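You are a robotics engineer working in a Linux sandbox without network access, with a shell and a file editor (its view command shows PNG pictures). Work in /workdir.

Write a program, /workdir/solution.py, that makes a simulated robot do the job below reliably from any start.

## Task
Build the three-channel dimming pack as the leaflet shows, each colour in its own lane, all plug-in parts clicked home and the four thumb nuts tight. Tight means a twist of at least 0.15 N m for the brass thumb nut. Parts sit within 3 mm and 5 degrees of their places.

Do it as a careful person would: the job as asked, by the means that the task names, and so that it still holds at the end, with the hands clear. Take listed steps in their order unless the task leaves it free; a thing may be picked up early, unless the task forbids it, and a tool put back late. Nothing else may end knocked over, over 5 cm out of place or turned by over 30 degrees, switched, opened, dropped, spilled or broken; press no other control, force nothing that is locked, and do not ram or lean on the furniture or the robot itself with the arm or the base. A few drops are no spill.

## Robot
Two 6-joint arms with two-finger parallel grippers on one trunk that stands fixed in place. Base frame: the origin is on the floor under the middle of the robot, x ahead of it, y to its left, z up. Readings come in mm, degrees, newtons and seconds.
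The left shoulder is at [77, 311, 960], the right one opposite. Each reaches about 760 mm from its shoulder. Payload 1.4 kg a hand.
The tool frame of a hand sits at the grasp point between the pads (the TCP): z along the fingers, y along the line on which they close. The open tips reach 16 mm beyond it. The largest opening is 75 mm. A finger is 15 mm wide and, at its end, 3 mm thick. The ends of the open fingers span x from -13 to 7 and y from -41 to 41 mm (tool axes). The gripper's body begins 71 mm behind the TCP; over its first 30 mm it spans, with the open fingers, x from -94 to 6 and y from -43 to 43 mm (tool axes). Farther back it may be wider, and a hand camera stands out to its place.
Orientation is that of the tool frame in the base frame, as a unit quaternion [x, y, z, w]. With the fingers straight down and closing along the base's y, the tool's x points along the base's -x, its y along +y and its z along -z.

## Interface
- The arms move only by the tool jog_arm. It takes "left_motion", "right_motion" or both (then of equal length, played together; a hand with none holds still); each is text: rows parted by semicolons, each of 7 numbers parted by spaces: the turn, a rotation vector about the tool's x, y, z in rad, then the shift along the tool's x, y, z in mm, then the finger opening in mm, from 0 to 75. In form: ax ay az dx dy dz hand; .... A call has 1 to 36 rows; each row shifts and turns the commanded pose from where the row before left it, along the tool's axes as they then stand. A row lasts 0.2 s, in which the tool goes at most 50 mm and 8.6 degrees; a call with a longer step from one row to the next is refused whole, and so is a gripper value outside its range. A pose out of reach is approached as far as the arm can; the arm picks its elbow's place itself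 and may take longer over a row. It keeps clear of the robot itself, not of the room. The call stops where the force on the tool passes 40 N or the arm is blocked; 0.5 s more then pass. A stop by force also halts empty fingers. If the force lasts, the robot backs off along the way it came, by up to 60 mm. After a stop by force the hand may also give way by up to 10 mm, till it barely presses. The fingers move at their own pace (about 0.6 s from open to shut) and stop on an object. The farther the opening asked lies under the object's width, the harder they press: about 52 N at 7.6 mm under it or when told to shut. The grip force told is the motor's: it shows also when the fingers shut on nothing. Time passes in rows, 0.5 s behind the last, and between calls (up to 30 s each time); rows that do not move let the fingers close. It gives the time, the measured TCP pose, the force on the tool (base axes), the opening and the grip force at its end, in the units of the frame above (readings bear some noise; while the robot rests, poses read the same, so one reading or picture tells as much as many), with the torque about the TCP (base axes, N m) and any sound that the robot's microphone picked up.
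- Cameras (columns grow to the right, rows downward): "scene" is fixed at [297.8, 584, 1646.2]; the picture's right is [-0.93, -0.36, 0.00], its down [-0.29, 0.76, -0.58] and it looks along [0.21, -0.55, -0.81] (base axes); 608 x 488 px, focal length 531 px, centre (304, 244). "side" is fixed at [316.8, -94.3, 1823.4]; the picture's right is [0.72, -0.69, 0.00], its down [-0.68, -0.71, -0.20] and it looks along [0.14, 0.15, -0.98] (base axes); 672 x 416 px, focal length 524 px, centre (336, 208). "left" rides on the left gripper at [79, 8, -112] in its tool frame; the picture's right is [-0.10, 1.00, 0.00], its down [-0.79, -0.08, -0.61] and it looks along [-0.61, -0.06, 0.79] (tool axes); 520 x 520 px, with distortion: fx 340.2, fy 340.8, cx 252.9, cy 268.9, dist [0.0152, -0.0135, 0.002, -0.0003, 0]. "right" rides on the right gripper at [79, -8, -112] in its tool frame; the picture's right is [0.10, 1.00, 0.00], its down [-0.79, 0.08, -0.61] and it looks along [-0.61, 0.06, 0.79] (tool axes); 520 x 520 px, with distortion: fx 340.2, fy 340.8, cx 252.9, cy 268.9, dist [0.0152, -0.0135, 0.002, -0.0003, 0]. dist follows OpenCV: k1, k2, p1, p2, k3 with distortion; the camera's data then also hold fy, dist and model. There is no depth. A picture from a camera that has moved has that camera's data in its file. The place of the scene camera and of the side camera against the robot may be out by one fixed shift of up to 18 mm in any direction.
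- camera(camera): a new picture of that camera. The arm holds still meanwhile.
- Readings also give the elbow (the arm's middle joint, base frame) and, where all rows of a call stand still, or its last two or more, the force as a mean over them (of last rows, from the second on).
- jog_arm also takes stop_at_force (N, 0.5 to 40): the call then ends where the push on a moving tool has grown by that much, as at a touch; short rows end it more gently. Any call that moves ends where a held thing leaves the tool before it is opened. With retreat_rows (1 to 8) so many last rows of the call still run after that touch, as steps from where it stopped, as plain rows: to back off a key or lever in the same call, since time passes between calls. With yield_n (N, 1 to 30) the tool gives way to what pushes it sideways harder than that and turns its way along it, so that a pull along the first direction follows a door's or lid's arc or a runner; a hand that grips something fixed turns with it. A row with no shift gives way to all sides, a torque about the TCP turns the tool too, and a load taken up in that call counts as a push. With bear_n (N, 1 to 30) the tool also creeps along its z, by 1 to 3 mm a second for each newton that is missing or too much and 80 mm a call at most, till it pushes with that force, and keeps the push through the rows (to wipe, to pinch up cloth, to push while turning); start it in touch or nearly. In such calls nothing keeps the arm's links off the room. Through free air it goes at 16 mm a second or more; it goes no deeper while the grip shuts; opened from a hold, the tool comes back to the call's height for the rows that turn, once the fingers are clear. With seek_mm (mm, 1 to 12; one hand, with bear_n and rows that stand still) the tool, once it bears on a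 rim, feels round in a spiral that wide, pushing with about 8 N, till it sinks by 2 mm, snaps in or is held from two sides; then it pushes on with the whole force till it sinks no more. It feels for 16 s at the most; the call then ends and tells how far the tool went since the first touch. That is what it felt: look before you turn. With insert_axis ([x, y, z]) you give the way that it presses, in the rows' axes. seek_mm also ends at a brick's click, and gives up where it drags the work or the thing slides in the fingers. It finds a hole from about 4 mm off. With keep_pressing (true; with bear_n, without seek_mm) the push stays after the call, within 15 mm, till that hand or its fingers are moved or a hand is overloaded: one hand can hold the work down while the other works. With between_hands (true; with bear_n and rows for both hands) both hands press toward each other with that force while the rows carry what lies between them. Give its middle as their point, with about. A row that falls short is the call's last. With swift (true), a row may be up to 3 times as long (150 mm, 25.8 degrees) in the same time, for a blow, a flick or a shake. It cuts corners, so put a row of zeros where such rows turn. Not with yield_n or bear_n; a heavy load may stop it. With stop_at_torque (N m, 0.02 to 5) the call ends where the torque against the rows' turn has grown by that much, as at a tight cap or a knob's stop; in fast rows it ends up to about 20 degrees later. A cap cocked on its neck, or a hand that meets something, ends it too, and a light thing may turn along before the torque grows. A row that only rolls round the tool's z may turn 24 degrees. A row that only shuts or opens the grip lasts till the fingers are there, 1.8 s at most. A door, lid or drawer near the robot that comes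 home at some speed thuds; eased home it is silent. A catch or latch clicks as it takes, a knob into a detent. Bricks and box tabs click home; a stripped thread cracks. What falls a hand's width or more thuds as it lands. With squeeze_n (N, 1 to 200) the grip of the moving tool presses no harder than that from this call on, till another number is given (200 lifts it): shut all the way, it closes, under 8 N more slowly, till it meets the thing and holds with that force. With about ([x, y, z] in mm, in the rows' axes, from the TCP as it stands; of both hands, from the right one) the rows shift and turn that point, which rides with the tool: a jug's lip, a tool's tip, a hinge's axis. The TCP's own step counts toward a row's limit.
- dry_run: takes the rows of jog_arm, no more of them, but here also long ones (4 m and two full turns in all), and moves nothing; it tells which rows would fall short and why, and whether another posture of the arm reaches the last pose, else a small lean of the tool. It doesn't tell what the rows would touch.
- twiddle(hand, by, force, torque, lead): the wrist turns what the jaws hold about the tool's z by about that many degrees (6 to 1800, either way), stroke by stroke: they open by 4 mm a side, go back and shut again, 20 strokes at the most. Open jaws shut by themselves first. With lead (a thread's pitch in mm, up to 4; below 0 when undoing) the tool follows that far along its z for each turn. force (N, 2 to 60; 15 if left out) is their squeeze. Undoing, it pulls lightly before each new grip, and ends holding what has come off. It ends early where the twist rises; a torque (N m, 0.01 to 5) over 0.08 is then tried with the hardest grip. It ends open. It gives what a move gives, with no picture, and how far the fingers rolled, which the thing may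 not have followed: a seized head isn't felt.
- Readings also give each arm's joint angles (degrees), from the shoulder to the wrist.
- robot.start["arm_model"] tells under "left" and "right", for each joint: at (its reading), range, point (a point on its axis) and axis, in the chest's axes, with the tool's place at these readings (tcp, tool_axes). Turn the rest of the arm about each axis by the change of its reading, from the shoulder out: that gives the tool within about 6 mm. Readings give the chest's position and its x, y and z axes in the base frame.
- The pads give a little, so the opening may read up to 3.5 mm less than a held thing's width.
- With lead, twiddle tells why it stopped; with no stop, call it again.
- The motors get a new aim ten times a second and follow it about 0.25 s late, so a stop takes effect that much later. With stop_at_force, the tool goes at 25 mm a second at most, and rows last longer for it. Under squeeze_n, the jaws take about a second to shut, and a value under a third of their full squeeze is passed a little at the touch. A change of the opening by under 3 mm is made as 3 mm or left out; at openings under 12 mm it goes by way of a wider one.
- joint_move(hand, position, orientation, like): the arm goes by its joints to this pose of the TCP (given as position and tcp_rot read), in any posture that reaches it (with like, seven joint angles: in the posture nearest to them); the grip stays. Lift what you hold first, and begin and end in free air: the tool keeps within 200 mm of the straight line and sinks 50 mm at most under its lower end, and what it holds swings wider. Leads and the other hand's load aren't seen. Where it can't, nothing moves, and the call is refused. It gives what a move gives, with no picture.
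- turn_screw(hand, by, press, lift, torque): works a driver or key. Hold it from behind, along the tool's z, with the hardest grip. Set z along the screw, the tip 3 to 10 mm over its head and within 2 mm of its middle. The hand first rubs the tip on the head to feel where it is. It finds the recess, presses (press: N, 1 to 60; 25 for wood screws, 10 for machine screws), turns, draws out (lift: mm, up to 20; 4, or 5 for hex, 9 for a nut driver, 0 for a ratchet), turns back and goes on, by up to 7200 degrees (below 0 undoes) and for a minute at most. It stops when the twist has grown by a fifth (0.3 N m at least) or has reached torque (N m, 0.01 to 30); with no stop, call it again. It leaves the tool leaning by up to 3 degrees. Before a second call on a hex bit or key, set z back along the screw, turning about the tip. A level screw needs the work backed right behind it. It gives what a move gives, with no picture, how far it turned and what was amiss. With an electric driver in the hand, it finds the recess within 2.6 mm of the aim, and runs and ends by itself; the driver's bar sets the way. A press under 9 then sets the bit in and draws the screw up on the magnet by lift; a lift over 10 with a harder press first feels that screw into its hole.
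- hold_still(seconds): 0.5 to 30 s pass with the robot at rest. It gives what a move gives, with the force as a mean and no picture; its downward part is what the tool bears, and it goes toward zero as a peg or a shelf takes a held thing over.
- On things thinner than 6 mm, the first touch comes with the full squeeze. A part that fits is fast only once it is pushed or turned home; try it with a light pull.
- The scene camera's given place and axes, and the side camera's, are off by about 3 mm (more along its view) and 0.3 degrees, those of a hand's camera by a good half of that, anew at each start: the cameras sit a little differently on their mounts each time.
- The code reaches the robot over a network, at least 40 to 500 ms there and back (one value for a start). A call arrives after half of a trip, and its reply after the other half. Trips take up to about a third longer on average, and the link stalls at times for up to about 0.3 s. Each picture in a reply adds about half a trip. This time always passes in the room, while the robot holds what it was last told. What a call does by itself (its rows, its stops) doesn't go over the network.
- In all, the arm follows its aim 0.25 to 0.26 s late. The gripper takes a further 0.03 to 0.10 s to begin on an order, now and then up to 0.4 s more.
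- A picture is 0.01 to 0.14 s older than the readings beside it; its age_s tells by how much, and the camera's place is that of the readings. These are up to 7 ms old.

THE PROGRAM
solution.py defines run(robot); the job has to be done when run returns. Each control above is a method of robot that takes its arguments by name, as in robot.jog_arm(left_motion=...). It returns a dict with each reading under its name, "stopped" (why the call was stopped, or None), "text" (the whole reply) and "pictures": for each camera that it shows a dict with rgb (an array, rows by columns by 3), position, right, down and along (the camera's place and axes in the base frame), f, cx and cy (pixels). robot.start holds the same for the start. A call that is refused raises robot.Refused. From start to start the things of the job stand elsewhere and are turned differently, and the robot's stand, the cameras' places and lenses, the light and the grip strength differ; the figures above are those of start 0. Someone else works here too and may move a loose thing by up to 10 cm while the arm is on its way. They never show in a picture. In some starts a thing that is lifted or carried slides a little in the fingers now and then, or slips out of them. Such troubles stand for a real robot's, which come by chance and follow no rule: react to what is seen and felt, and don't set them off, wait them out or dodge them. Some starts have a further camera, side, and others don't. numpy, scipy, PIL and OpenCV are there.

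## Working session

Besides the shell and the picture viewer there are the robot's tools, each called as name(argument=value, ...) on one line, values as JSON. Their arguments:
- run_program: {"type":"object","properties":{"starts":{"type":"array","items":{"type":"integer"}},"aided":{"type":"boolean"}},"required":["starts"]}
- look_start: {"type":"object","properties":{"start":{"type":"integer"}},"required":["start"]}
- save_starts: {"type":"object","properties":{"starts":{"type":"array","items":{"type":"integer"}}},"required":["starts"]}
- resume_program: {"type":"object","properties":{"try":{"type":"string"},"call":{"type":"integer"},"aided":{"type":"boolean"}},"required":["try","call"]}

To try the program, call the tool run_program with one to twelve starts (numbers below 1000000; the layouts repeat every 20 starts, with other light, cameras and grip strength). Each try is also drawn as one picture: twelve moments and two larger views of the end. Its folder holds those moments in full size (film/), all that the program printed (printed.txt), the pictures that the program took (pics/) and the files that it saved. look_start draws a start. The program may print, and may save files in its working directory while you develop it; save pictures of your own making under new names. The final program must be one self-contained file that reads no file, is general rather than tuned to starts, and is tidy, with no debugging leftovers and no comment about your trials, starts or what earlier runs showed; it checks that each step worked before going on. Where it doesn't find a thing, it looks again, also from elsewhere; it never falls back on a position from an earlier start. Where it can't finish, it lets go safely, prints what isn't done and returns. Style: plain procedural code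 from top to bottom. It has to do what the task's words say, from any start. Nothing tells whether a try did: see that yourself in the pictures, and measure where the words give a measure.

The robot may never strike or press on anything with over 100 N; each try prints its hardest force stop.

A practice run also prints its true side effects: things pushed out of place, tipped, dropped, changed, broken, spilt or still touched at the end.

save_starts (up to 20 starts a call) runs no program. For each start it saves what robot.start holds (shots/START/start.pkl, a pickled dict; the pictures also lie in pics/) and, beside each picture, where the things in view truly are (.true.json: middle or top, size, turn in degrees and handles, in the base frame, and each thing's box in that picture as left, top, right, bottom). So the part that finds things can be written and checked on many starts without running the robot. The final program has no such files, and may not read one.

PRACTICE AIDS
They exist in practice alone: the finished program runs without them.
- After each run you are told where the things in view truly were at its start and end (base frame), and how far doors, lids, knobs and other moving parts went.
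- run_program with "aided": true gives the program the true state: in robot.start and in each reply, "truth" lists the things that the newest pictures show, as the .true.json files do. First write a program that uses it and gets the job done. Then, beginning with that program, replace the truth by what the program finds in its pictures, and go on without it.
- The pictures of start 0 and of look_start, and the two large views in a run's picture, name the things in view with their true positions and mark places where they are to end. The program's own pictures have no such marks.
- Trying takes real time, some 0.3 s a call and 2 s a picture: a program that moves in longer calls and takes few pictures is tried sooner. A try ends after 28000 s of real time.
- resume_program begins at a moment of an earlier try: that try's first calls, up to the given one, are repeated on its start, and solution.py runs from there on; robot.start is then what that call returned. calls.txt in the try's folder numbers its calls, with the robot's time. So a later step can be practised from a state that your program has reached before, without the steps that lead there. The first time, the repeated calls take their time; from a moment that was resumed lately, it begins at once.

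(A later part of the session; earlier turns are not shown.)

```bash
cd /workdir; cat src/10_head.py src/20_arm.py src/30_motion.py src/40_shapes.py src/45_models.py
```

```text
"""Builds the three-channel dimming pack.

The hand cameras do the measuring. Sightings of the fixed case calibrate each arm, shape models fitted to the
pictures give the pose of every part, and a small search finds grasps (with regrasps on the mat where a part lies
the wrong way). Lengths are in mm and angles in radians; poses are 4 x 4 matrices in the base frame.
"""
import itertools
import math

import cv2
import numpy as np
from scipy.optimize import least_squares
from scipy.spatial import ConvexHull
from scipy.spatial.transform import Rotation

DEG = math.pi / 180
UP = np.array([0., 0., 1.])
DOWN = np.diag([-1., 1., -1.])
HANDS = ('left', 'right')

state = {}


class Trouble(Exception):
    """A step did not go as planned."""


# ---------------------------------------------------------------------------------------------------- geometry

def about(axis, angle):
    """Rotation about a coordinate axis (0, 1 or 2); the angle may be an array."""
    i, j = (axis + 1) % 3, (axis + 2) % 3
    turn = np.zeros(np.shape(angle) + (3, 3))
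    turn[..., axis, axis] = 1
    turn[..., i, i] = turn[..., j, j] = np.cos(angle)
    turn[..., j, i] = np.sin(angle)
    turn[..., i, j] = -np.sin(angle)
    return turn


def rotation(vector):
    return Rotation.from_rotvec(np.array(vector, float)).as_matrix()


def rotation_vector(turn):
    return Rotation.from_matrix(turn).as_rotvec()


def frame(position=(0, 0, 0), turn=np.eye(3)):
    position = np.asarray(position, float)
    pose = np.zeros(np.broadcast_shapes(position.shape[:-1], turn.shape[:-2]) + (4, 4))
    pose[..., :3, :3], pose[..., :3, 3], pose[..., 3, 3] = turn, position, 1
    return pose


def inverse(pose):
    back = np.swapaxes(pose[..., :3, :3], -1, -2)
    return frame(-(back @ pose[..., :3, 3:])[..., 0], back)


def carry(pose, points):
    """Points given in a frame, seen from outside it."""
    return np.asarray(points, float) @ np.swapaxes(pose[..., :3, :3], -1, -2) + pose[..., None, :3, 3]


def nudged(pose, step):
    """The pose shifted by step[:3] and turned about its own origin by step[3:], both in outer axes."""
    step = np.asarray(step, float)
    return frame(pose[..., :3, 3] + step[..., :3], rotation(step[..., 3:]) @ pose[..., :3, :3])


def step_between(start, end):
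    """The step for which nudged(start, step) is end."""
    turn = rotation_vector(end[..., :3, :3] @ np.swapaxes(start[..., :3, :3], -1, -2))
    return np.concatenate([end[..., :3, 3] - start[..., :3, 3], turn], -1)


def raised(pose, height):
    return frame(pose[..., :3, 3] + np.multiply.outer(height, UP), pose[..., :3, :3])


def unit(vector):
    return vector / np.maximum(np.linalg.norm(vector, axis=-1, keepdims=True), 1e-9)


def spread(shift, turn):
    """Covariance of a step, from its deviations in mm and degrees."""
    return np.diag(np.r_[np.ones(3) * shift, np.ones(3) * turn * DEG] ** 2)


def tool_turn(yaw, tilt):
    """Fingers down, then leaned forward (camera low) by tilt and turned about the vertical by yaw."""
    return about(2, yaw) @ about(1, -tilt) @ DOWN


# ---------------------------------------------------------------------------------------------------- arm model

SHOULDER = {'left': np.array([60., 300., 960.]), 'right': np.array([60., -300., 960.])}
SHOULDER_OFFSET, UPPER_ARM, FOREARM, WRIST_LINK = 20., 264., np.array([245., 0., 60.]), 74.
WRIST_TO_TCP = np.array([44., 0., 166.3])
JOINT_LOW = np.array([-139, -82, -61, -173, -83, -111.8]) * DEG
JOINT_HIGH = np.array([139, 112, 80, -6.6, 83, 111.8]) * DEG
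STIFFNESS = np.array([80., 80., 80., 10., 10., 10.]) * 1000
FRICTION = np.array([.28, .45, .3, .3, .3, .35]) * DEG
BACKLASH = .13 * DEG
LINK_WEIGHTS = np.array([12., 9., 4.5, 4., 7.])
BAR_CORNER = np.array([170., 440., 866.])
HAND_BALLS = np.array([[0, 24, 8, 8], [0, -24, 8, 8], [-44, 0, -83, 66], [81, 0, -119, 16], [-44, 0, -166, 67]], float)


def arm_chain(hand, joints):
    """Tool pose, a point on each joint axis, and the axes. At zero the upper arm stands and the fingers hang."""
    swing = about(2, joints[..., 0])
    upper, fore, wrist = (swing @ about(1, joints[..., 1:k].sum(-1)) for k in (2, 3, 4))
    bent = wrist @ about(0, joints[..., 4])
    turn = bent @ about(2, joints[..., 5]) @ DOWN
    shoulder = SHOULDER[hand] + SHOULDER_OFFSET * swing[..., 0]
    elbow = shoulder + UPPER_ARM * upper[..., 2]
    knuckle = elbow + fore @ FOREARM
    centre = knuckle - WRIST_LINK * wrist[..., 2]
    points = np.stack([SHOULDER[hand] + 0 * shoulder, shoulder, elbow, knuckle, centre, centre], -2)
    axes = np.stack([swing[..., 2], swing[..., 1], swing[..., 1], swing[..., 1], wrist[..., 0], bent[..., 2]], -2)
    return frame(centre + turn @ WRIST_TO_TCP, turn), points, axes


def arm_pose(hand, joints):
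    return arm_chain(hand, joints)[0]


def arm_joints(hand, pose, least_bend=1.):
    """Joints for a tool pose. A pose beyond reach is drawn in towards the shoulder, at its own height."""
    centre = pose[..., :3, 3] - pose[..., :3, :3] @ WRIST_TO_TCP - SHOULDER[hand]
    swing = np.arctan2(centre[..., 1], centre[..., 0])
    rest = about(2, -swing) @ pose[..., :3, :3] @ DOWN
    pitch = np.arctan2(rest[..., 0, 2], rest[..., 2, 2])
    out = np.hypot(centre[..., 0], centre[..., 1]) - SHOULDER_OFFSET + WRIST_LINK * np.sin(pitch)
    up = centre[..., 2] + WRIST_LINK * np.cos(pitch)
    length, crook = np.linalg.norm(FOREARM), math.atan2(FOREARM[0], FOREARM[2])
    cosine = (out ** 2 + up ** 2 - UPPER_ARM ** 2 - length ** 2) / (2 * UPPER_ARM * length)
    bend = np.arccos(np.clip(cosine, -1, math.cos(least_bend * DEG)))
    along, across = UPPER_ARM + length * np.cos(bend), length * np.sin(bend)
    lean = np.arccos(np.clip(up / np.hypot(along, across), -1, 1)) - np.arctan2(across, along)
    return np.stack([swing, lean, bend - crook, pitch - lean - bend + crook, -np.arcsin(np.clip(rest[..., 1, 2], -1, 1)),
                     np.arctan2(rest[..., 1, 0], rest[..., 1, 1])], -1)


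def arm_jacobian(hand, joints, point=None):
    """Step of a point on the tool (the TCP by default) for each radian of each joint."""
    pose, points, axes = arm_chain(hand, joints)
    point = pose[:3, 3] if point is None else point
    return np.vstack([np.cross(axes, point - points).T, axes.T])


def gravity_torques(hand, joints):
    pose, points, axes = arm_chain(hand, joints)
    gripper = carry(pose, [[-44, 0, -90]])
    masses = np.concatenate([(points[..., 1:4, :] + points[..., 2:5, :]) / 2, points[..., 5:, :], gripper], -2)
    borne = (np.arange(5) >= np.arange(6)[:, None] - 1) * LINK_WEIGHTS
    levers = borne @ masses - borne.sum(1)[:, None] * points
    return (np.cross(levers, -UP) * axes).sum(-1) / 1000


def joint_errors(hand, joints, terms=None):
    """How far the joints truly lie from their readings: an offset and a sag under gravity."""
    terms = state[hand]['terms'] if terms is None else terms
    return terms[:6] + terms[6:12] * gravity_torques(hand, joints)


def camera_mount(hand, terms=None):
    terms = state[hand]['terms'] if terms is None else terms
    return nudged(state[hand]['mount'], terms[12:18])


def true_pose(hand, joints, terms=None):
    terms = state[hand]['terms'] if terms is None else terms
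    return frame(terms[18:]) @ arm_pose(hand, joints + joint_errors(hand, joints, terms))


def readings_for(hand, pose):
    """The joint readings at which the tool truly has this pose."""
    joints = arm_joints(hand, frame(-state[hand]['terms'][18:]) @ pose, 18.)
    return np.clip(joints - joint_errors(hand, joints - joint_errors(hand, joints)), JOINT_LOW, JOINT_HIGH)


def body_room(hand, joints):
    """How far the hand stays from the bar that carries the arms, from its own shoulder and from its upper arm."""
    pose, points, _ = arm_chain(hand, joints)
    balls, shoulder, upper = carry(pose, HAND_BALLS[:, :3]), points[..., 1:2, :], points[..., 2:3, :] - points[..., 1:2, :]
    beyond = np.stack([balls[..., 0], np.abs(balls[..., 1]), balls[..., 2]], -1) - BAR_CORNER
    bar = np.linalg.norm(np.maximum(beyond, 0), axis=-1) + np.minimum(beyond.max(-1), 0)
    base = np.linalg.norm(balls - SHOULDER[hand] + 40 * UP, axis=-1) - 92
    share = np.clip(((balls - shoulder) * upper).sum(-1, keepdims=True) / UPPER_ARM ** 2, 0, 1)
    arm = np.linalg.norm(balls - shoulder - share * upper, axis=-1) - 50
    return (np.minimum(np.minimum(bar, base), arm) - HAND_BALLS[:, 3]).min(-1)


def joint_slack(hand, pose):
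    """The least room, in degrees, that any joint has left at a pose; negative where it can't be reached.

    Room to the robot's own body counts as well. Each setback allows a closer pass; the arm keeps clear by itself.
    """
    true = arm_joints(hand, frame(-state[hand]['terms'][18:]) @ pose)
    read = true - joint_errors(hand, true)
    slack = np.minimum(np.minimum(read - JOINT_LOW, JOINT_HIGH - read).min(-1), true[..., 2] - JOINT_LOW[2] - 3 * DEG)
    return np.minimum(slack / DEG, body_room(hand, read) / 3 + min(state['setbacks'], 4))


# ---------------------------------------------------------------------------------------------------- moving

def reading(hand, name):
    return state['reply'][f'{hand}_{name}']


def read_pose(hand):
    return frame(reading(hand, 'position'), Rotation.from_quat(reading(hand, 'tcp_rot')).as_matrix())


def read_joints(hand):
    """The joints as read, but for the first: it bears no weight, so its link trails the motor by the backlash."""
    return np.r_[state[hand]['swing'], arm_joints(hand, read_pose(hand))[1:]]


def take_reply(reply):
    state['reply'] = reply
    state['sounds'] += reply['text'].partition('heard:')[2]
    for hand in HANDS:
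        motor = arm_joints(hand, read_pose(hand))[0]
        state[hand]['swing'] = np.clip(state[hand].get('swing', motor), motor - BACKLASH, motor + BACKLASH)


def tool_pose(hand):
    return true_pose(hand, read_joints(hand))


def play(hand, aims, gaps=None, **options):
    """Commands one joint aim a row. Tells whether the rows ran through."""
    arm = state[hand]
    gaps = [arm['gap']] * len(aims) if gaps is None else gaps
    poses = arm_pose(hand, np.vstack([arm['aim'], np.clip(aims, JOINT_LOW, JOINT_HIGH)]))
    steps = inverse(poses[:-1]) @ poses[1:]
    rows = [' '.join(f'{value:.5f}' for value in (*rotation_vector(step[:3, :3]), *step[:3, 3], gap))
            for step, gap in zip(steps, gaps)]
    for first in range(0, len(rows), 36):
        take_reply(state['robot'].jog_arm(**{hand + '_motion': '; '.join(rows[first:first + 36])}, **options))
        if state['reply']['stopped']:
            arm.update(aim=np.clip(read_joints(hand), JOINT_LOW, JOINT_HIGH), gap=gaps[first], anchored=False)
            return False
        arm['anchored'] &= 'out of reach' not in state['reply']['text']
    arm.update(aim=arm_joints(hand, poses[-1]), gap=gaps[-1])
    return True


def paced(hand, corners, pace=1.):
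    """Rows through joint aims, eased in and out, at a share of the top speed."""
    corners = np.clip(corners, JOINT_LOW, JOINT_HIGH)
    fine = np.vstack([np.linspace(a, b, 12, endpoint=False) for a, b in zip(corners, corners[1:])] + [corners[-1]])
    poses = arm_pose(hand, fine)
    steps = step_between(poses[:-1], poses[1:])
    effort = np.maximum(np.linalg.norm(steps[:, :3], axis=1) / 46, np.linalg.norm(steps[:, 3:], axis=1) / (8 * DEG))
    clock = np.r_[0, np.cumsum(effort / pace + 1e-9)]
    speeds = np.ones(math.ceil(clock[-1] + 1))
    speeds[[0, -1]] = .5
    marks = np.cumsum(speeds) / speeds.sum() * clock[-1]
    return np.column_stack([np.interp(marks, clock, column) for column in fine.T])


def straight(hand, start, end):
    """Joint readings along a straight line of the tool."""
    step = step_between(start, end)
    count = math.ceil(max(np.linalg.norm(step[:3]) / 12, np.linalg.norm(step[3:]) / (4 * DEG), 1))
    return readings_for(hand, nudged(start, np.linspace(0, 1, count + 1)[1:, None] * step))


def follow(hand, corners, pace=1., gap=None, learn=.4):
    """Takes the arm through joint readings, aiming past them by its friction and by the droop that it has learned."""
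    arm = state[hand]
    corners = np.vstack([read_joints(hand), corners])
    drag, aims = arm['aim'] - corners[0] - arm['droop'], [arm['aim']]
    for before, after in zip(corners, corners[1:]):
        share = np.minimum(np.abs(after - before) / (.15 * DEG), 1)
        drag = (1 - share) * np.clip(drag, -FRICTION, FRICTION) + share * FRICTION * np.sign(after - before)
        aims.append(after + arm['droop'] + drag)
    rows = paced(hand, aims, pace)
    if not play(hand, rows, None if gap is None else [gap] * len(rows)):
        raise Trouble(f'the {hand} arm was stopped: {state["reply"]["stopped"]}')
    miss = corners[-1] - read_joints(hand)
    if np.abs(miss).max() > 8 * DEG:
        arm.update(aim=np.clip(read_joints(hand), JOINT_LOW, JOINT_HIGH), anchored=False)
        raise Trouble(f'the {hand} arm fell short of its goal')
    arm['droop'] = np.clip(arm['droop'] + learn * np.clip(miss, -DEG, DEG), -2 * DEG, 2 * DEG)


def anchor(hand):
    """Makes the commanded pose known, in free air."""
    #D log('    anchor',hand,state[hand]['droop']/DEG)
    joints = np.clip(read_joints(hand), JOINT_LOW + DEG, JOINT_HIGH - DEG)
    pose = arm_pose(hand, joints)
    side = 1 if hand == 'left' else -1
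    like = np.insert(joints / DEG * [-side, 1, 1, 1, side, side] + [0, 0, 90, 90, 90, 0], 2, 0)
    take_reply(state['robot'].joint_move(hand=hand, position=pose[:3, 3].tolist(), like=like.tolist(),
                                         orientation=Rotation.from_matrix(pose[:3, :3]).as_quat().tolist()))
    state[hand].update(aim=joints, droop=np.zeros(6), anchored=True)


def set_gap(hand, gap, **options):
    """Moves the fingers and gives the opening that they reach."""
    play(hand, [state[hand]['aim']], [float(np.clip(gap, 0, 75))], **options)
    return reading(hand, 'finger_gap')


# ---------------------------------------------------------------------------------------------------- shapes

def rectangle(length, width, z, x=0., y=0.):
    """Corners of a level rectangle that is length long in x and width wide in y."""
    return np.array([[x + i * length / 2, y + j * width / 2, z] for i, j in ((1, 1), (-1, 1), (-1, -1), (1, -1))])


def circle(radius, z, x=0., y=0., count=20):
    angles = np.arange(count) * 2 * math.pi / count
    return np.column_stack([x + radius * np.cos(angles), y + radius * np.sin(angles), np.full(count, float(z))])


def block(length, width, bottom, top, x=0., y=0.):
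    return np.vstack([rectangle(length, width, bottom, x, y), rectangle(length, width, top, x, y)])


def drum(radius, bottom, top, x=0., y=0., count=20):
    return np.vstack([circle(radius, bottom, x, y, count), circle(radius, top, x, y, count)])


def loop(points):
    return np.vstack([points, points[:1]])


def make_shape(solids, lines=(), screens=(), spacing=3.):
    """A model from convex solids (whose edges show), drawn lines, and convex screens (which only hide things)."""
    planes, first, edges = [], [], []
    for index, points in enumerate([*solids, *screens]):
        hull = ConvexHull(points)
        first.append(len(planes))
        planes.extend(np.unique(hull.equations.round(4), axis=0))
        for face, others in enumerate(hull.neighbors if index < len(solids) else []):
            for other in others[others > face]:
                normals = hull.equations[[face, other], :3]
                ends = points[np.intersect1d(hull.simplices[face], hull.simplices[other])]
                if normals[0] @ normals[1] < .9995:
                    edges.append((*ends, normals if normals[0] @ normals[1] > .75 else np.zeros((2, 3))))
    edges += [(a, b, np.zeros((2, 3))) for line in lines for a, b in zip(line, line[1:])]
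    samples = []
    for a, b, normals in edges:
        count = max(1, round(np.linalg.norm(b - a) / spacing))
        samples += [(a + (b - a) * (k + .5) / count, unit(b - a), normals) for k in range(count)]
    at, along, sides = (np.array(column) for column in zip(*samples))
    return dict(solids=[*solids, *screens], corners=np.vstack([*solids, *screens]), planes=np.array(planes),
                first=first, at=at, along=along, sides=sides)


def blocks_sight(shape, pose, eye, points, swell):
    """Which of the points the shape, swollen by so many mm, hides from the eye."""
    eye, points = (eye - pose[:3, 3]) @ pose[:3, :3], (points - pose[:3, 3]) @ pose[:3, :3]
    normals = shape['planes'][:, :3]
    rates = (points - eye) @ normals.T + 1e-9
    shares = (swell - shape['planes'][:, 3] - normals @ eye) / rates
    enter = np.maximum.reduceat(np.where(rates < 0, shares, 0), shape['first'], 1)
    leave = np.minimum.reduceat(np.where(rates > 0, shares, 1), shape['first'], 1)
    return (np.maximum(enter, 0) < np.minimum(leave, 1)).any(1)


# ---------------------------------------------------------------------------------------------------- the kit

LANES = (62., 0., -62.)
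STUDS = [(x, y) for x in (53., -53.) for y in (103., -103.)]
SOCKETS = {'outlet': (37., 28., 34.), 'fuse': (1., 12., 24.), 'dimmer': (-35., 30., 36.)}
BOARD_Z, RIM, STUD_TOP, POST, CASE_FOOT, MAT_DROP, TABLE_DROP = 761., 26.3, 36.3, 6.8, 5., 9.5, 20.5


def case_shape():
    """The open case. Its origin is the middle of the board; x points away from the dimmers' side."""
    lines, screens = [], []
    for side in (-1, 1):
        screens += [block(2.7, 232, -CASE_FOOT, RIM, x=side * 64.65), block(132, 2.7, -CASE_FOOT, RIM, y=side * 114.65)]
        for inset, z in ((.1, RIM), (2.75, RIM), (4.3, 0), (.1, -CASE_FOOT)):
            lines += [np.array([[side * (66 - inset), y, z] for y in (-108, 108)]),
                      np.array([[x, side * (116 - inset), z] for x in (-58, 58)])]
    for (x, length, width), y in itertools.product(SOCKETS.values(), LANES):
        lines += [loop(rectangle(length + 2 * out, width + 2 * out, z, x, y))
                  for out, z in ((.25, 0), (.25, 4.7), (1.75, 6.8), (3.4, 6.8), (3.4, 0))]
        for side in (-1, 1):
            screens += [np.vstack([block(3.1, width + 6.8, 0, 4.7, x + side * (length / 2 + 1.85), y),
                                   rectangle(1.6, width + 6.8, 6.8, x + side * (length / 2 + 2.6), y)]),
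                        np.vstack([block(length + 6.8, 3.1, 0, 4.7, x, y + side * (width / 2 + 1.85)),
                                   rectangle(length + 6.8, 1.6, 6.8, x, y + side * (width / 2 + 2.6))])]
    screens += [drum(radius, 0, top, x, y, 6) for x, y in STUDS for radius, top in ((5.5, RIM), (3.3, STUD_TOP))]
    return make_shape([], lines, screens, 5.)


FINGER = np.array([[14.5, -5, 2.6], [12, -8, 2.8], [4, -15, 3.7], [-3, -23, 4.9], [-10, -32, 6.2], [-18, -43, 9],
                   [-29, -62, 13.6], [-38, -96, 17.3], [-71, -96, 25]])
FINGER_EDGE = 6.5


def finger_slices(gap):
    """Both fingers as convex slices; FINGER holds a height, how far the blade reaches back there, and its thickness."""
    return [np.array([[x, side * (gap / 2 + y), z] for z, back, thick in pair for x in (FINGER_EDGE, back)
                      for y in (0, thick)]) for side in (-1, 1) for pair in zip(FINGER, FINGER[1:])]


def gripper_shape(gap):
    if ('gripper', gap) not in state:
        state['gripper', gap] = make_shape([block(104, 104, -130, -69, x=-44)], screens=finger_slices(gap), spacing=99)
    return state['gripper', gap]


def fingertips_shape():
    """The outlines of the wide open fingers' ends."""
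    lines = []
    for side in (-1, 1):
        back = np.array([[x, side * 37.5, z] for z, x, _ in FINGER[:3]])
        front = np.array([[FINGER_EDGE, side * (37.5 + thick), z] for z, _, thick in FINGER[:6]])
        across = np.array([0, side * FINGER[0, 2], 0])
        lines += [back, front, np.array([back[0], back[0] + across]), np.array([front[0] - across, front[0]])]
    return make_shape([], lines, finger_slices(75.), 1.)


def plate_shape():
    """The face plate. Its origin is the middle of its top."""
    solids, lines = [block(132, 232, -3, 0)], [loop(circle(3.7, 0, x, y, 12)) for x, y in STUDS]
    for y in LANES:
        lines += [loop(circle(radius, 0, -35, y, count)) for radius, count in ((20.2, 32), (16.65, 32), (4.3, 12))]
        lines += [loop(rectangle(30, 36, 0, 37, y))]
        solids += [np.vstack([drum(5, 0, POST - .8, 1, y), circle(4.2, POST, 1, y)])]
    return make_shape(solids, lines, [block(52, 6.2, 0, 28, 7, y) for y in (-31, 31)], 4.)


def kind(colours, size, solids, lines=(), marks=(), body=1, round_body=False):
    """A kind of part, centred on its body. Marks are spots that stand out on its top or bottom face."""
    return dict(colours=colours, size=np.array(size, float), shape=make_shape(solids, lines, spacing=2.),
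                body=np.vstack(solids[:body]), marks=np.array(marks, float).reshape(-1, 3), round=round_body)


LANE_COLOURS = ('red', 'green', 'blue')
COLOURS = (*LANE_COLOURS, 'yellow', 'white')
CASE, PLATE, FINGERTIPS, PLATE_SEAT = case_shape(), plate_shape(), fingertips_shape(), frame([0, 0, RIM + 3])
KINDS = {
    'outlet': kind(['white'], (28, 34, 32), [block(27.8, 33.8, -16, 16)],
                   [loop(rectangle(8.9, 2.3, 16, 0, y)) for y in (-6.3, 6.3)], [(0, -6.3, 16), (0, 6.3, 16)]),
    'fuse': kind(['yellow'], (12, 24, 22), [block(11.6, 23.7, -10.85, 10.85)],
                 [loop(rectangle(4.2, 2.4, 11.1, 0, y)) for y in (-7, 7)], [(0, -7, 11.2), (0, 7, 11.2)]),
    'dimmer': kind(LANE_COLOURS, (30, 36, 24), [block(29.5, 35.5, -11.8, 11.8), drum(3, 11.8, 33.5)], marks=[(0, 0, 14)]),
    'nut': kind(['yellow'], (24, 24, 9), [drum(11.9, -4.5, 4.5, count=28), drum(7.1, -8.5, -4.5)],
                [loop(circle(3.6, z, count=12)) for z in (-8.5, 4.5)], [(0, 0, 4.5), (0, 0, -8.5)], 2, True),
    'lens': kind(LANE_COLOURS, (17, 17, 8), [np.vstack([circle(8.3, -4)] + [
        circle(8.3 * math.cos(angle), 4 + 5.6 * math.sin(angle)) for angle in np.arange(0, 90, 20) * DEG])], round_body=True),
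    'knob': kind(LANE_COLOURS, (26, 26, 18), [np.vstack([circle(13.85, -9, count=28), circle(12.8, 9.2, count=28)])],
                 marks=[(0, 0, -9)], round_body=True),
}
```

```bash
cd /workdir; cat src/50_vision.py src/55_room.py src/60_calib.py
```

```text
# ---------------------------------------------------------------------------------------------------- pictures

VIEW_SHIFT = 1.6


def picture_pose(picture):
    turn = Rotation.from_matrix(np.column_stack([picture['right'], picture['down'], picture['along']])).as_matrix()
    return frame(picture['position'], turn)


def make_view(picture, hand=None):
    smooth = cv2.GaussianBlur(picture['rgb'].astype(np.float32), (0, 0), .7)
    view = dict(image=smooth.round().astype(np.uint8),
                slopes=[cv2.Scharr(smooth, -1, *way).round().astype(np.int16) for way in ((1, 0), (0, 1))],
                focal=np.array([picture['f'], picture.get('fy', picture['f'])]), hand=hand, camera=picture_pose(picture),
                centre=np.array([picture['cx'], picture['cy']]), lens=np.array(picture.get('dist', [0.] * 5), float))
    if hand:
        view.update(joints=read_joints(hand), gap=reading(hand, 'finger_gap'))
        place_view(view)
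    return view


def place_view(view):
    """Sets a hand camera's view where the present calibration puts it."""
    view['tool'] = true_pose(view['hand'], view['joints'])
    view['camera'] = view['tool'] @ camera_mount(view['hand'])


def look(camera):
    reply = state['robot'].camera(camera=camera)
    state['sounds'] += reply['text'].partition('heard:')[2]
    return make_view(reply['pictures'][camera], camera if camera in HANDS else None)


def project(view, points):
    local = (points - view['camera'][:3, 3]) @ view['camera'][:3, :3]
    flat = local[..., :2] / np.maximum(local[..., 2:], 1)
    k1, k2, p1, p2, _ = view['lens']
    square = np.minimum((flat ** 2).sum(-1, keepdims=True), 2)
    bent = flat * (1 + k1 * square + k2 * square ** 2 + 2 * flat @ [[p2], [p1]]) + square * [p2, p1]
    return bent * view['focal'] + view['centre']


def rays(view, pixels):
    lens = np.array([[view['focal'][0], 0, view['centre'][0]], [0, view['focal'][1], view['centre'][1]], [0, 0, 1]])
    flat = cv2.undistortPoints(np.array(pixels, float).reshape(-1, 1, 2), lens, view['lens']).reshape(-1, 2)
    return unit(np.column_stack([flat, np.ones(len(flat))]) @ view['camera'][:3, :3].T)


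def on_level(view, pixels, z):
    ways = rays(view, pixels)
    return view['camera'][:3, 3] + ways * (z - view['camera'][2, 3]) / np.minimum(ways[:, 2:], -.02)


def sample(image, pixels):
    """Picture values at an array of pixel positions."""
    flat = np.asarray(pixels, np.float32).reshape(-1, pixels.shape[-2], 2)
    values = cv2.remap(image, flat, None, cv2.INTER_CUBIC, borderMode=cv2.BORDER_REPLICATE)
    return values.astype(np.float32).reshape(pixels.shape[:-1] + image.shape[2:])


def in_sight(view, points, blockers=(), swell=1.):
    """Which points lie in the picture, behind neither the hand nor one of the (shape, pose) blockers."""
    pixels = project(view, points)
    seen = ((pixels > 3) & (pixels < np.array(view['image'].shape[1::-1]) - 4)).all(-1)
    if view['hand']:
        blockers = [*blockers, (gripper_shape(round(view['gap'])), view['tool'])]
    for shape, pose in blockers:
        seen[seen] = ~blocks_sight(shape, pose, view['camera'][:3, 3], points[seen], swell)
    return seen


def edge_evidence(view, shape, pose, blockers, reach):
    """For each visible edge sample: how a step of the pose moves it, and the picture's edges near it."""
    eye, axes = view['camera'][:3, 3], view['camera'][:3, :3]
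    facing = (shape['sides'] * (carry(inverse(pose), [eye]) - shape['at'])[:, None]).sum(-1)
    index = np.flatnonzero(facing[:, 0] * facing[:, 1] <= 0)
    at, along = carry(pose, shape['at'][index]), shape['along'][index] @ pose[:3, :3].T
    seen = (np.abs((unit(at - eye) * along).sum(1)) < .96) & in_sight(view, at, blockers)
    seen[seen] = ~blocks_sight(shape, pose, eye, at[seen], -.12)
    if seen.sum() < 6:
        return None
    at, along, index = at[seen], along[seen], index[seen]
    pixels = project(view, at)
    tangent = unit(project(view, at + along) - pixels)
    normal = tangent[:, ::-1] * [1, -1]
    offsets = np.arange(-reach - .5, reach + .6, .5)
    probes = pixels[:, None] + normal[:, None] * offsets[:, None]
    slopes = np.stack([sample(slope, probes) for slope in view['slopes']], -1) / 32
    across, lengthwise = (np.linalg.norm((slopes * way[:, None, None]).sum(-1), axis=-1) for way in (normal, tangent))
    left, middle, right = across[:, :-2], across[:, 1:-1], across[:, 2:]
    strength = np.where((middle > left) & (middle >= right), np.maximum(middle - 1.5 * lengthwise[:, 1:-1], 0), 0)
    peaks = offsets[1:-1] + .25 * (left - right) / np.minimum(left - 2 * middle + right, -1e-6)
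    best = np.argsort(-strength, 1)[:, :2 + int(reach / 3)]
    strength, peaks = np.take_along_axis(strength, best, 1), np.take_along_axis(np.clip(peaks, -99, 99), best, 1)
    local = (at - eye) @ axes
    pull = np.column_stack([normal, -(normal * local[:, :2]).sum(1) / local[:, 2]]) / local[:, 2:] @ axes.T
    pull *= view['focal'][0]
    return np.hstack([pull, np.cross(at - pose[:3, 3], pull)]), peaks, strength ** 2 / (strength ** 2 + 25), index


def fit_edges(views, shape, pose, prior, blockers=(), reaches=(8, 3), tries=1, guess=None):
    """The pose, near the given one, at which the shape's edges fall on the pictures' edges.

    Gives a dict with the pose, the information that the pictures hold on it, the number of samples in sight and the
    share of them that match. Each of several views may be a little shifted; the dict holds these shifts, too.
    """
    start, pose, extra = pose, pose if guess is None else guess, 3 * len(views) * (len(views) > 1)
    firmness = np.diag(np.r_[np.zeros(6), np.full(extra, VIEW_SHIFT ** -2)])
    firmness[:6, :6] = np.linalg.inv(prior)
    for stage, reach in enumerate(reaches):
        found = [(k, edge_evidence(view, shape, pose, blockers, reach)) for k, view in enumerate(views)]
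        found = [(k, *evidence) for k, evidence in found if evidence]
        if not found:
            return dict(pose=start, information=np.zeros((6, 6)), count=0, match=0., shifts=np.zeros((len(views), 3)))
        moves = np.vstack([np.hstack([move, np.kron(np.arange(extra // 3) == k, move[:, :3])]) for k, move, *_ in found])
        peaks, weights = (np.vstack([entry[column] for entry in found]) for column in (2, 3))
        home = np.r_[step_between(pose, start), np.zeros(extra)]
        steps = np.zeros((tries if stage == 0 else 1, 6 + extra))
        steps[1:, :6] = np.random.default_rng(0).multivariate_normal(np.zeros(6), prior, len(steps) - 1)
        worth = min(1, 60 * len(found) / len(moves))
        for blur in np.geomspace(reach / (3 if len(steps) > 1 else 2), .6, 9):
            belief = weights * np.exp(-.5 * ((peaks - (steps @ moves.T)[..., None]) / blur) ** 2)
            total = belief.sum(-1) + 1e-9
            trust = total / (total + .15) * worth / max(blur / 2, .4) ** 2
            information = moves.T @ (trust[..., None] * moves)
            wanted = (trust * (belief * peaks).sum(-1) / total) @ moves + firmness @ home
            steps = np.linalg.solve(information + firmness, wanted[..., None])[..., 0]
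        best = np.argmax(worth * np.log(total + .15).sum(1) - .5 * ((steps - home) @ firmness * (steps - home)).sum(1))
        pose = nudged(pose, steps[best, :6])
    return dict(pose=pose, information=information[best, :6, :6], count=len(moves),
                match=float(np.minimum(total[best] / .6, 1).mean()),
                shifts=steps[best, 6:].reshape(-1, 3) if extra else np.zeros((1, 3)))


# ---------------------------------------------------------------------------------------------------- finding a way

MAP_CORNER, MAP_SIZE = np.array([0., -900.]), (1000, 1700)
HEADROOM = 62.
BAR = block(260, 860, 815, 862, 30)
TABLE = block(700, 1200, -99, -TABLE_DROP, 100)
MAT = block(310, 758, -TABLE_DROP, -MAT_DROP, -45.5, -8)
SURROUNDINGS = [block(900, 200, -99, 900, 0, -690), block(300, 300, -99, 40, 210, 585),
                *(block(100, 480, -99, 60 * k - 20, 145 + 20 * k, -10) for k in range(1, 7))]


def hand_points(gap):
    """Points on the outside of the gripper, its camera and the wrist, in the tool frame."""
    lengths = np.r_[0, np.cumsum(np.linalg.norm(np.diff(FINGER[:, :2], axis=0), axis=1))]
    back = np.column_stack([np.interp(np.arange(0, lengths[-1] - 15, 6), lengths, column) for column in FINGER.T])
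    front = [(z, FINGER_EDGE, np.interp(-z, -FINGER[:, 0], FINGER[:, 2])) for z in np.arange(FINGER[0, 0], -70, -7)]
    fingers = [[x, side * (gap / 2 + y), z] for z, x, thick in [*back, *front] for side in (-1, 1) for y in (0, thick)]
    body = [[x, y, z] for x in (-98, 10) for y in np.linspace(-48, 48, 7) for z in (-68, -100)]
    camera = [[x, y, z] for x, z in ((90, -100), (104, -118), (109, -128), (70, -114), (50, -116), (28, -116))
              for y in (-27, -9, 9, 27)]
    return np.vstack([fingers, body, camera, circle(45, -170, -44, count=6), circle(45, -250, -44, count=6)])


def height_map(things, swell=2):
    """The top of everything over each mm of the floor plan, for (solids, pose) pairs on the station."""
    tops = np.full(MAP_SIZE, 600, np.float32)
    placed = [carry(pose, points) for solids, pose in things for points in solids]
    for points in sorted(placed, key=lambda points: points[:, 2].max()):
        outline = cv2.convexHull(np.round((points[:, :2] - MAP_CORNER)[:, ::-1] * 8).astype(np.int32))
        cv2.fillConvexPoly(tops, outline, float(points[:, 2].max()), shift=3)
    return cv2.dilate(tops, cv2.getStructuringElement(cv2.MORPH_ELLIPSE, (2 * swell + 1,) * 2))


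def clearance(tops, poses, points):
    """How high the points of each pose stay over the map."""
    placed = carry(poses, points)
    cells = np.clip(np.rint(placed[..., :2] - MAP_CORNER).astype(int), 0, np.array(MAP_SIZE) - 1)
    return (placed[..., 2] - tops[cells[..., 0], cells[..., 1]]).min(-1)


def fixtures():
    """Table, mat, wall, cloth, leaflet, the rack that the plate comes on, the robot's bar, and the case."""
    if 'case' not in state:
        return [([TABLE], frame([500, 0, BOARD_Z]))]
    return [([TABLE, MAT, *SURROUNDINGS, *state['rack']], state['station']), ([BAR], np.eye(4)),
            ([block(132, 232, -9, 0), *CASE['solids']], state['case'])]


def obstacles(without=()):
    return fixtures() + [(part['shape']['solids'], part['pose']) for part in state['parts']
                         if not any(part is other for other in without)]


def moving_points(hand):
    """The gripper with what it holds."""
    points, held = hand_points(state[hand]['gap']), state[hand].get('held')
    return np.vstack([points, carry(held['grip'], held['shape']['corners'])]) if held else points


def overhead(pose, points):
    """The pose, lifted where needed so that the points pass over everything on the mat."""
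    return raised(pose, max(0., BOARD_Z + HEADROOM - carry(pose, points)[:, 2].min()))


def travel(hand, goal, gap=None, pace=1.):
    """Takes the tool straight up, across and straight down to the goal."""
    if not state[hand]['anchored']:
        rise(hand)
    start, points = tool_pose(hand), moving_points(hand)
    tops = height_map(obstacles(), 8)
    for extra in (0, 25, 50, 90, 140):
        lift, drop = raised(overhead(start, points), extra), raised(overhead(goal, points), extra)
        across = np.linspace(readings_for(hand, lift), readings_for(hand, drop), 24)
        if min(clearance(tops, true_pose(hand, across[2:-2]), points).min(), body_room(hand, across[2:-2]).min()) > 8:
            break
    follow(hand, np.vstack([straight(hand, start, lift), across, straight(hand, drop, goal)]), pace, gap)


def rise(hand):
    """Lifts the tool clear of the work, and makes its commanded pose known if a stop has lost it."""
    start = tool_pose(hand)
    follow(hand, straight(hand, start, overhead(raised(start, 10.), moving_points(hand))), .5)
    if not state[hand]['anchored']:
        anchor(hand)


def nudge(hand, step, pace=.5):
    """Shifts the commanded pose by a small step, if the joints have room, taking up the first one's backlash."""
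    arm = state[hand]
    aim = arm_joints(hand, nudged(arm_pose(hand, arm['aim']), step))
    if (aim < JOINT_LOW).any() or (aim > JOINT_HIGH).any():
        return
    swing = aim[0] - arm['aim'][0]
    slack = arm['swing'] - arm_joints(hand, read_pose(hand))[0] + BACKLASH * np.sign(swing)
    aim[0] += slack * min(1, abs(swing) / (.04 * DEG)) ** 2
    if not play(hand, paced(hand, [arm['aim'], aim], pace)):
        raise Trouble(f'the {hand} arm was stopped: {state["reply"]["stopped"]}')


def settle(hand, goal, within):
    """Creeps up on a goal close by, without leaning on whatever may be in the way."""
    spent = np.zeros(3)
    for _ in range(4):
        error = step_between(tool_pose(hand), goal)
        askew = np.linalg.norm(error[3:]) > .6 * DEG
        shift = np.clip(spent + .9 * error[:3], -4, 4) - spent
        if np.linalg.norm(shift) < .9 * within and not askew:
            break
        nudge(hand, np.r_[shift, .8 * askew * error[3:]])
        spent += shift


def park(hand):
    side = 1 if hand == 'left' else -1
    pose = frame(SHOULDER[hand] + [205, side * 115, 25], tool_turn(side * 20 * DEG, 0))
    if np.linalg.norm(tool_pose(hand)[:3, 3] - pose[:3, 3]) > 40:
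        travel(hand, pose)


def take_turn(hand):
    """Clears the other arm away so that this one can work, from a commanded pose that is made known anew."""
    park(HANDS[1 - HANDS.index(hand)])
    state[hand]['anchored'] = False


def bearing(hand, point):
    return math.atan2(point[1] - SHOULDER[hand][1], point[0] - SHOULDER[hand][0])


def viewpoint(hand, target, heading, slant, distance, row=125):
    """The reachable tool pose nearest to the wish that shows the target at a row in the picture's middle."""
    turns, slants, ranges = (grid.ravel() for grid in np.meshgrid(
        np.arange(-180, 180, 10) * DEG, np.arange(-10, 71, 5) * DEG, distance * np.array([1, 1.15, 1.35, 1.6])))
    mount = camera_mount(hand)
    ray = mount[:3, :3] @ unit(np.array([0, (row - 269) / 340, 1]))
    poses = frame(target, tool_turn(heading + turns, slants - math.atan2(-ray[0], ray[2])))
    poses = poses @ frame(-mount[:3, 3] - ranges[:, None] * ray)
    cost = np.abs(turns) * (.3 + math.sin(abs(slant))) + np.abs(slants - slant) + np.log(ranges / distance)
    order = np.argsort(cost)
    order = order[~blocks_sight(make_shape([], [BAR], [BAR]), raised(np.eye(4), 30), np.array(target, float),
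                                (poses[order] @ mount)[:, :3, 3], 15)]
    order = order[joint_slack(hand, poses[order]) > 5][:200]
    order = order[clearance(height_map(obstacles(), 10), poses[order], moving_points(hand)) > 20]
    order = order[carry(poses[order], moving_points(hand))[..., 2].min(-1) > BOARD_Z + 45]
    return (poses[order[0]], cost[order[0]]) if len(order) else (None, math.inf)


def look_at(hand, target, heading, slant, distance, gap=None):
    """A view of the target, or None if the arm can't get one."""
    pose = viewpoint(hand, target, heading, slant, distance)[0]
    if pose is None:
        return None
    travel(hand, pose, gap)
    return look(hand)


# ---------------------------------------------------------------------------------------------------- calibration

USUAL_TERMS = np.r_[0, -.65, np.zeros(5), .05, .035, .4, .48, np.zeros(10)] * DEG
TERM_SPREAD = np.r_[np.array([.5, .4, .6, 2.5, 1.5, 3, .005, .015, .02, .08, .08, .005]) * DEG,
                    1.7, 1.2, 1.5, np.full(3, .2 * DEG), 10, 5, 4]
PLAY = np.array([.06, .05, .05, .1, .12, .13]) * DEG
TIPS_SEEM = np.array([.45, 0., 0.])


def case_pose(numbers):
    return frame([*numbers[:2], BOARD_Z], about(2, numbers[2]))


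def sighting_errors(numbers, hand, joints, seen):
    """Steps from the case to where an arm's sightings put it. The numbers hold both arms' terms and the case's place."""
    terms = numbers[21 * HANDS.index(hand):][:21]
    return step_between(case_pose(numbers[42:]), true_pose(hand, joints, terms) @ camera_mount(hand, terms) @ seen)


def recalibrate():
    """Fits both arms' errors, their cameras' mounts and the place of the case to all sightings."""
    spreads, start = np.r_[TERM_SPREAD, TERM_SPREAD, 100, 100, .3], np.r_[USUAL_TERMS, USUAL_TERMS, state['numbers'][42:]]
    sightings = {hand: [np.array(column) for column in zip(*state[hand]['sightings'])] for hand in HANDS}

    def misfit(scaled):
        errors, numbers = [scaled], start + scaled * spreads
        for hand in HANDS:
            if sightings[hand]:
                joints, seen, weights = sightings[hand]
                errors.append((weights @ sighting_errors(numbers, hand, joints, seen)[..., None]).ravel())
            if state[hand]['tips']:
                mount = camera_mount(hand, numbers[21 * HANDS.index(hand):])
                errors.append((carry(mount, [np.median(state[hand]['tips'], 0)])[0] - TIPS_SEEM) / [.25, .25, .45])
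        return np.concatenate(errors)

    best = least_squares(misfit, (state['numbers'] - start) / spreads, loss='soft_l1', f_scale=2., max_nfev=10, ftol=1e-4)
    state['numbers'] = start + best.x * spreads
    state['doubt'] = np.linalg.inv(best.jac.T @ best.jac) * np.outer(spreads, spreads)
    state['left']['terms'], state['right']['terms'] = state['numbers'][:21], state['numbers'][21:42]
    state['case'] = state['station'] = case_pose(state['numbers'][42:])


def play_spread(view, point):
    """Covariance of the step by which the joints' play shifts what a view shows at a point."""
    jacobian = arm_jacobian(view['hand'], view['joints'], point)
    return (jacobian * PLAY ** 2) @ jacobian.T + spread(.25, .04)


def case_spread(view):
    """Covariance of the step by which the case may seem displaced in a view."""
    seen = inverse(view['camera']) @ state['case']
    nudges = np.eye(45) * 1e-5
    slope = np.array([sighting_errors(state['numbers'] + nudge, view['hand'], view['joints'], seen) for nudge in nudges]) / 1e-5
    return slope.T @ state['doubt'] @ slope + play_spread(view, state['case'][:3, 3])


def note_sighting(view, fit):
    covariance = np.linalg.inv(fit['information'] + np.linalg.inv(spread(30, 10))) + play_spread(view, fit['pose'][:3, 3])
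    sightings = state[view['hand']]['sightings']
    sightings.append((view['joints'], inverse(view['camera']) @ fit['pose'], np.linalg.inv(np.linalg.cholesky(covariance))))
    del sightings[20:-25]
    recalibrate()
    place_view(view)


def sight_fingers(view):
    """Notes where the camera sees its own open fingers, which ties its mount to the TCP."""
    fit = fit_edges([dict(view, hand=None)], FINGERTIPS, view['tool'], spread(2.5, .1), (), (10, 4, 2.5), 24)
    if fit['match'] > .65:
        state[view['hand']]['tips'].append(carry(inverse(view['camera']), [fit['pose'][:3, 3]])[0])


def guess_case(view):
    """Poses that the case may have, judged by the largest green patches."""
    red, green, blue = np.moveaxis(view['image'] + 4., -1, 0)
    mask = cv2.morphologyEx(np.uint8((green > 1.2 * red) & (green > 1.1 * blue)), cv2.MORPH_CLOSE, np.ones((7, 7)))
    outlines = sorted(cv2.findContours(mask, cv2.RETR_EXTERNAL, cv2.CHAIN_APPROX_NONE)[0], key=cv2.contourArea)
    guesses = []
    for outline in outlines[:-4:-1]:
        corners = cv2.boxPoints(cv2.minAreaRect(on_level(view, outline[:, 0], BOARD_Z + RIM / 2)[:, :2].astype(np.float32)))
        short, long = sorted((corners[1] - corners[0], corners[2] - corners[1]), key=np.linalg.norm)
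        if 150 < np.linalg.norm(long) < 300 and 60 < np.linalg.norm(short) < 190:
            guesses.append(frame([*corners.mean(0), BOARD_Z], about(2, math.atan(-long[0] / (long[1] + 1e-9)))))
    return guesses


def sight_case(view, search=False):
    """Fits the case in a view and learns from it. Tells whether it was found."""
    if search:
        fits = [fit_edges([view], CASE, guess, spread((7, 7, 10), (3, 3, 2)), (), (20, 8, 3), 80) for guess in guess_case(view)]
    else:
        prior = 2 * case_spread(view)
        reach = float(np.clip(3 + 4 * np.sqrt(np.trace(prior[:3, :3])), 6, 30).round())
        fits = [fit_edges([view], CASE, state['case'], prior, (), (reach, 6, 3)[reach < 10:], 12 if reach < 10 else 60)]
    fit = max(fits, key=lambda fit: fit['match'], default=None)
    if fit is None or fit['count'] < 300 or fit['match'] < .55:
        return False
    note_sighting(view, fit)
    return True


def overviews():
    """Views of the table: from the fixed cameras, and then from a hand held over it."""
    for camera in ('scene', 'side'):
        if camera in state['robot'].start['pictures'] and not state['setbacks']:
            yield look(camera)
    for hand, x, y in itertools.product(HANDS, (500, 380, 620), (0, -150, 150)):
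        take_turn(hand)
        yield look_at(hand, [x, y, BOARD_Z], 0., 20 * DEG, 380)


def locate_case():
    """Finds a rough place of the case."""
    for hand in HANDS:
        anchor(hand)
        park(hand)
    guess = next((guess for view in overviews() if view for guess in guess_case(view)), None)
    if guess is None:
        raise Trouble('the case was not found')
    state['case'] = state['station'] = guess
    state['numbers'][42:] = [*guess[:2, 3], rotation_vector(guess[:3, :3])[2]]


def calibrate(hand):
    """Looks at the case from many postures."""
    if state['setbacks'] and not any(state[other]['sightings'] for other in HANDS):
        locate_case()
    take_turn(hand)
    greys = []
    for turn, slant, distance in ((0, 15, 340), (0, 20, 270), (-45, 25, 260), (-90, 10, 270), (-30, 50, 300), (0, 62, 360),
                                  (30, 50, 240), (90, 10, 270), (45, 25, 260), (0, 0, 230), (0, 35, 200)):
        middle = state['case'][:3, 3]
        view = look_at(hand, middle, bearing(hand, middle) + turn * DEG, slant * DEG, distance, 75.)
        if view:
            sight_fingers(view)
            if not (state[hand]['sightings'] and sight_case(view)):
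                sight_case(view, search=True)
            beside = carry(state['case'], np.linspace([-95, -110, -MAT_DROP], [-95, 110, -MAT_DROP], 20))
            greys.extend(sample(view['image'], project(view, beside))[in_sight(view, beside)])
    if len(state[hand]['sightings']) < 5:
        raise Trouble(f'the {hand} camera could not make out the case')
    state[hand]['grey'] = np.median(greys, 0)


def begin(robot):
    state.clear()
    state.update(robot=robot, reply=robot.start, sounds='', parts=[], rack=[], reserved=[], counted=0, setbacks=0,
                 numbers=np.r_[USUAL_TERMS, USUAL_TERMS, np.zeros(3)])
    for hand in HANDS:
        mount = inverse(read_pose(hand)) @ picture_pose(robot.start['pictures'][hand])
        state[hand] = dict(terms=USUAL_TERMS, droop=np.zeros(6), gap=75., mount=mount, sightings=[], tips=[],
                           aim=arm_joints(hand, read_pose(hand)), anchored=False)
    take_reply(robot.start)
```

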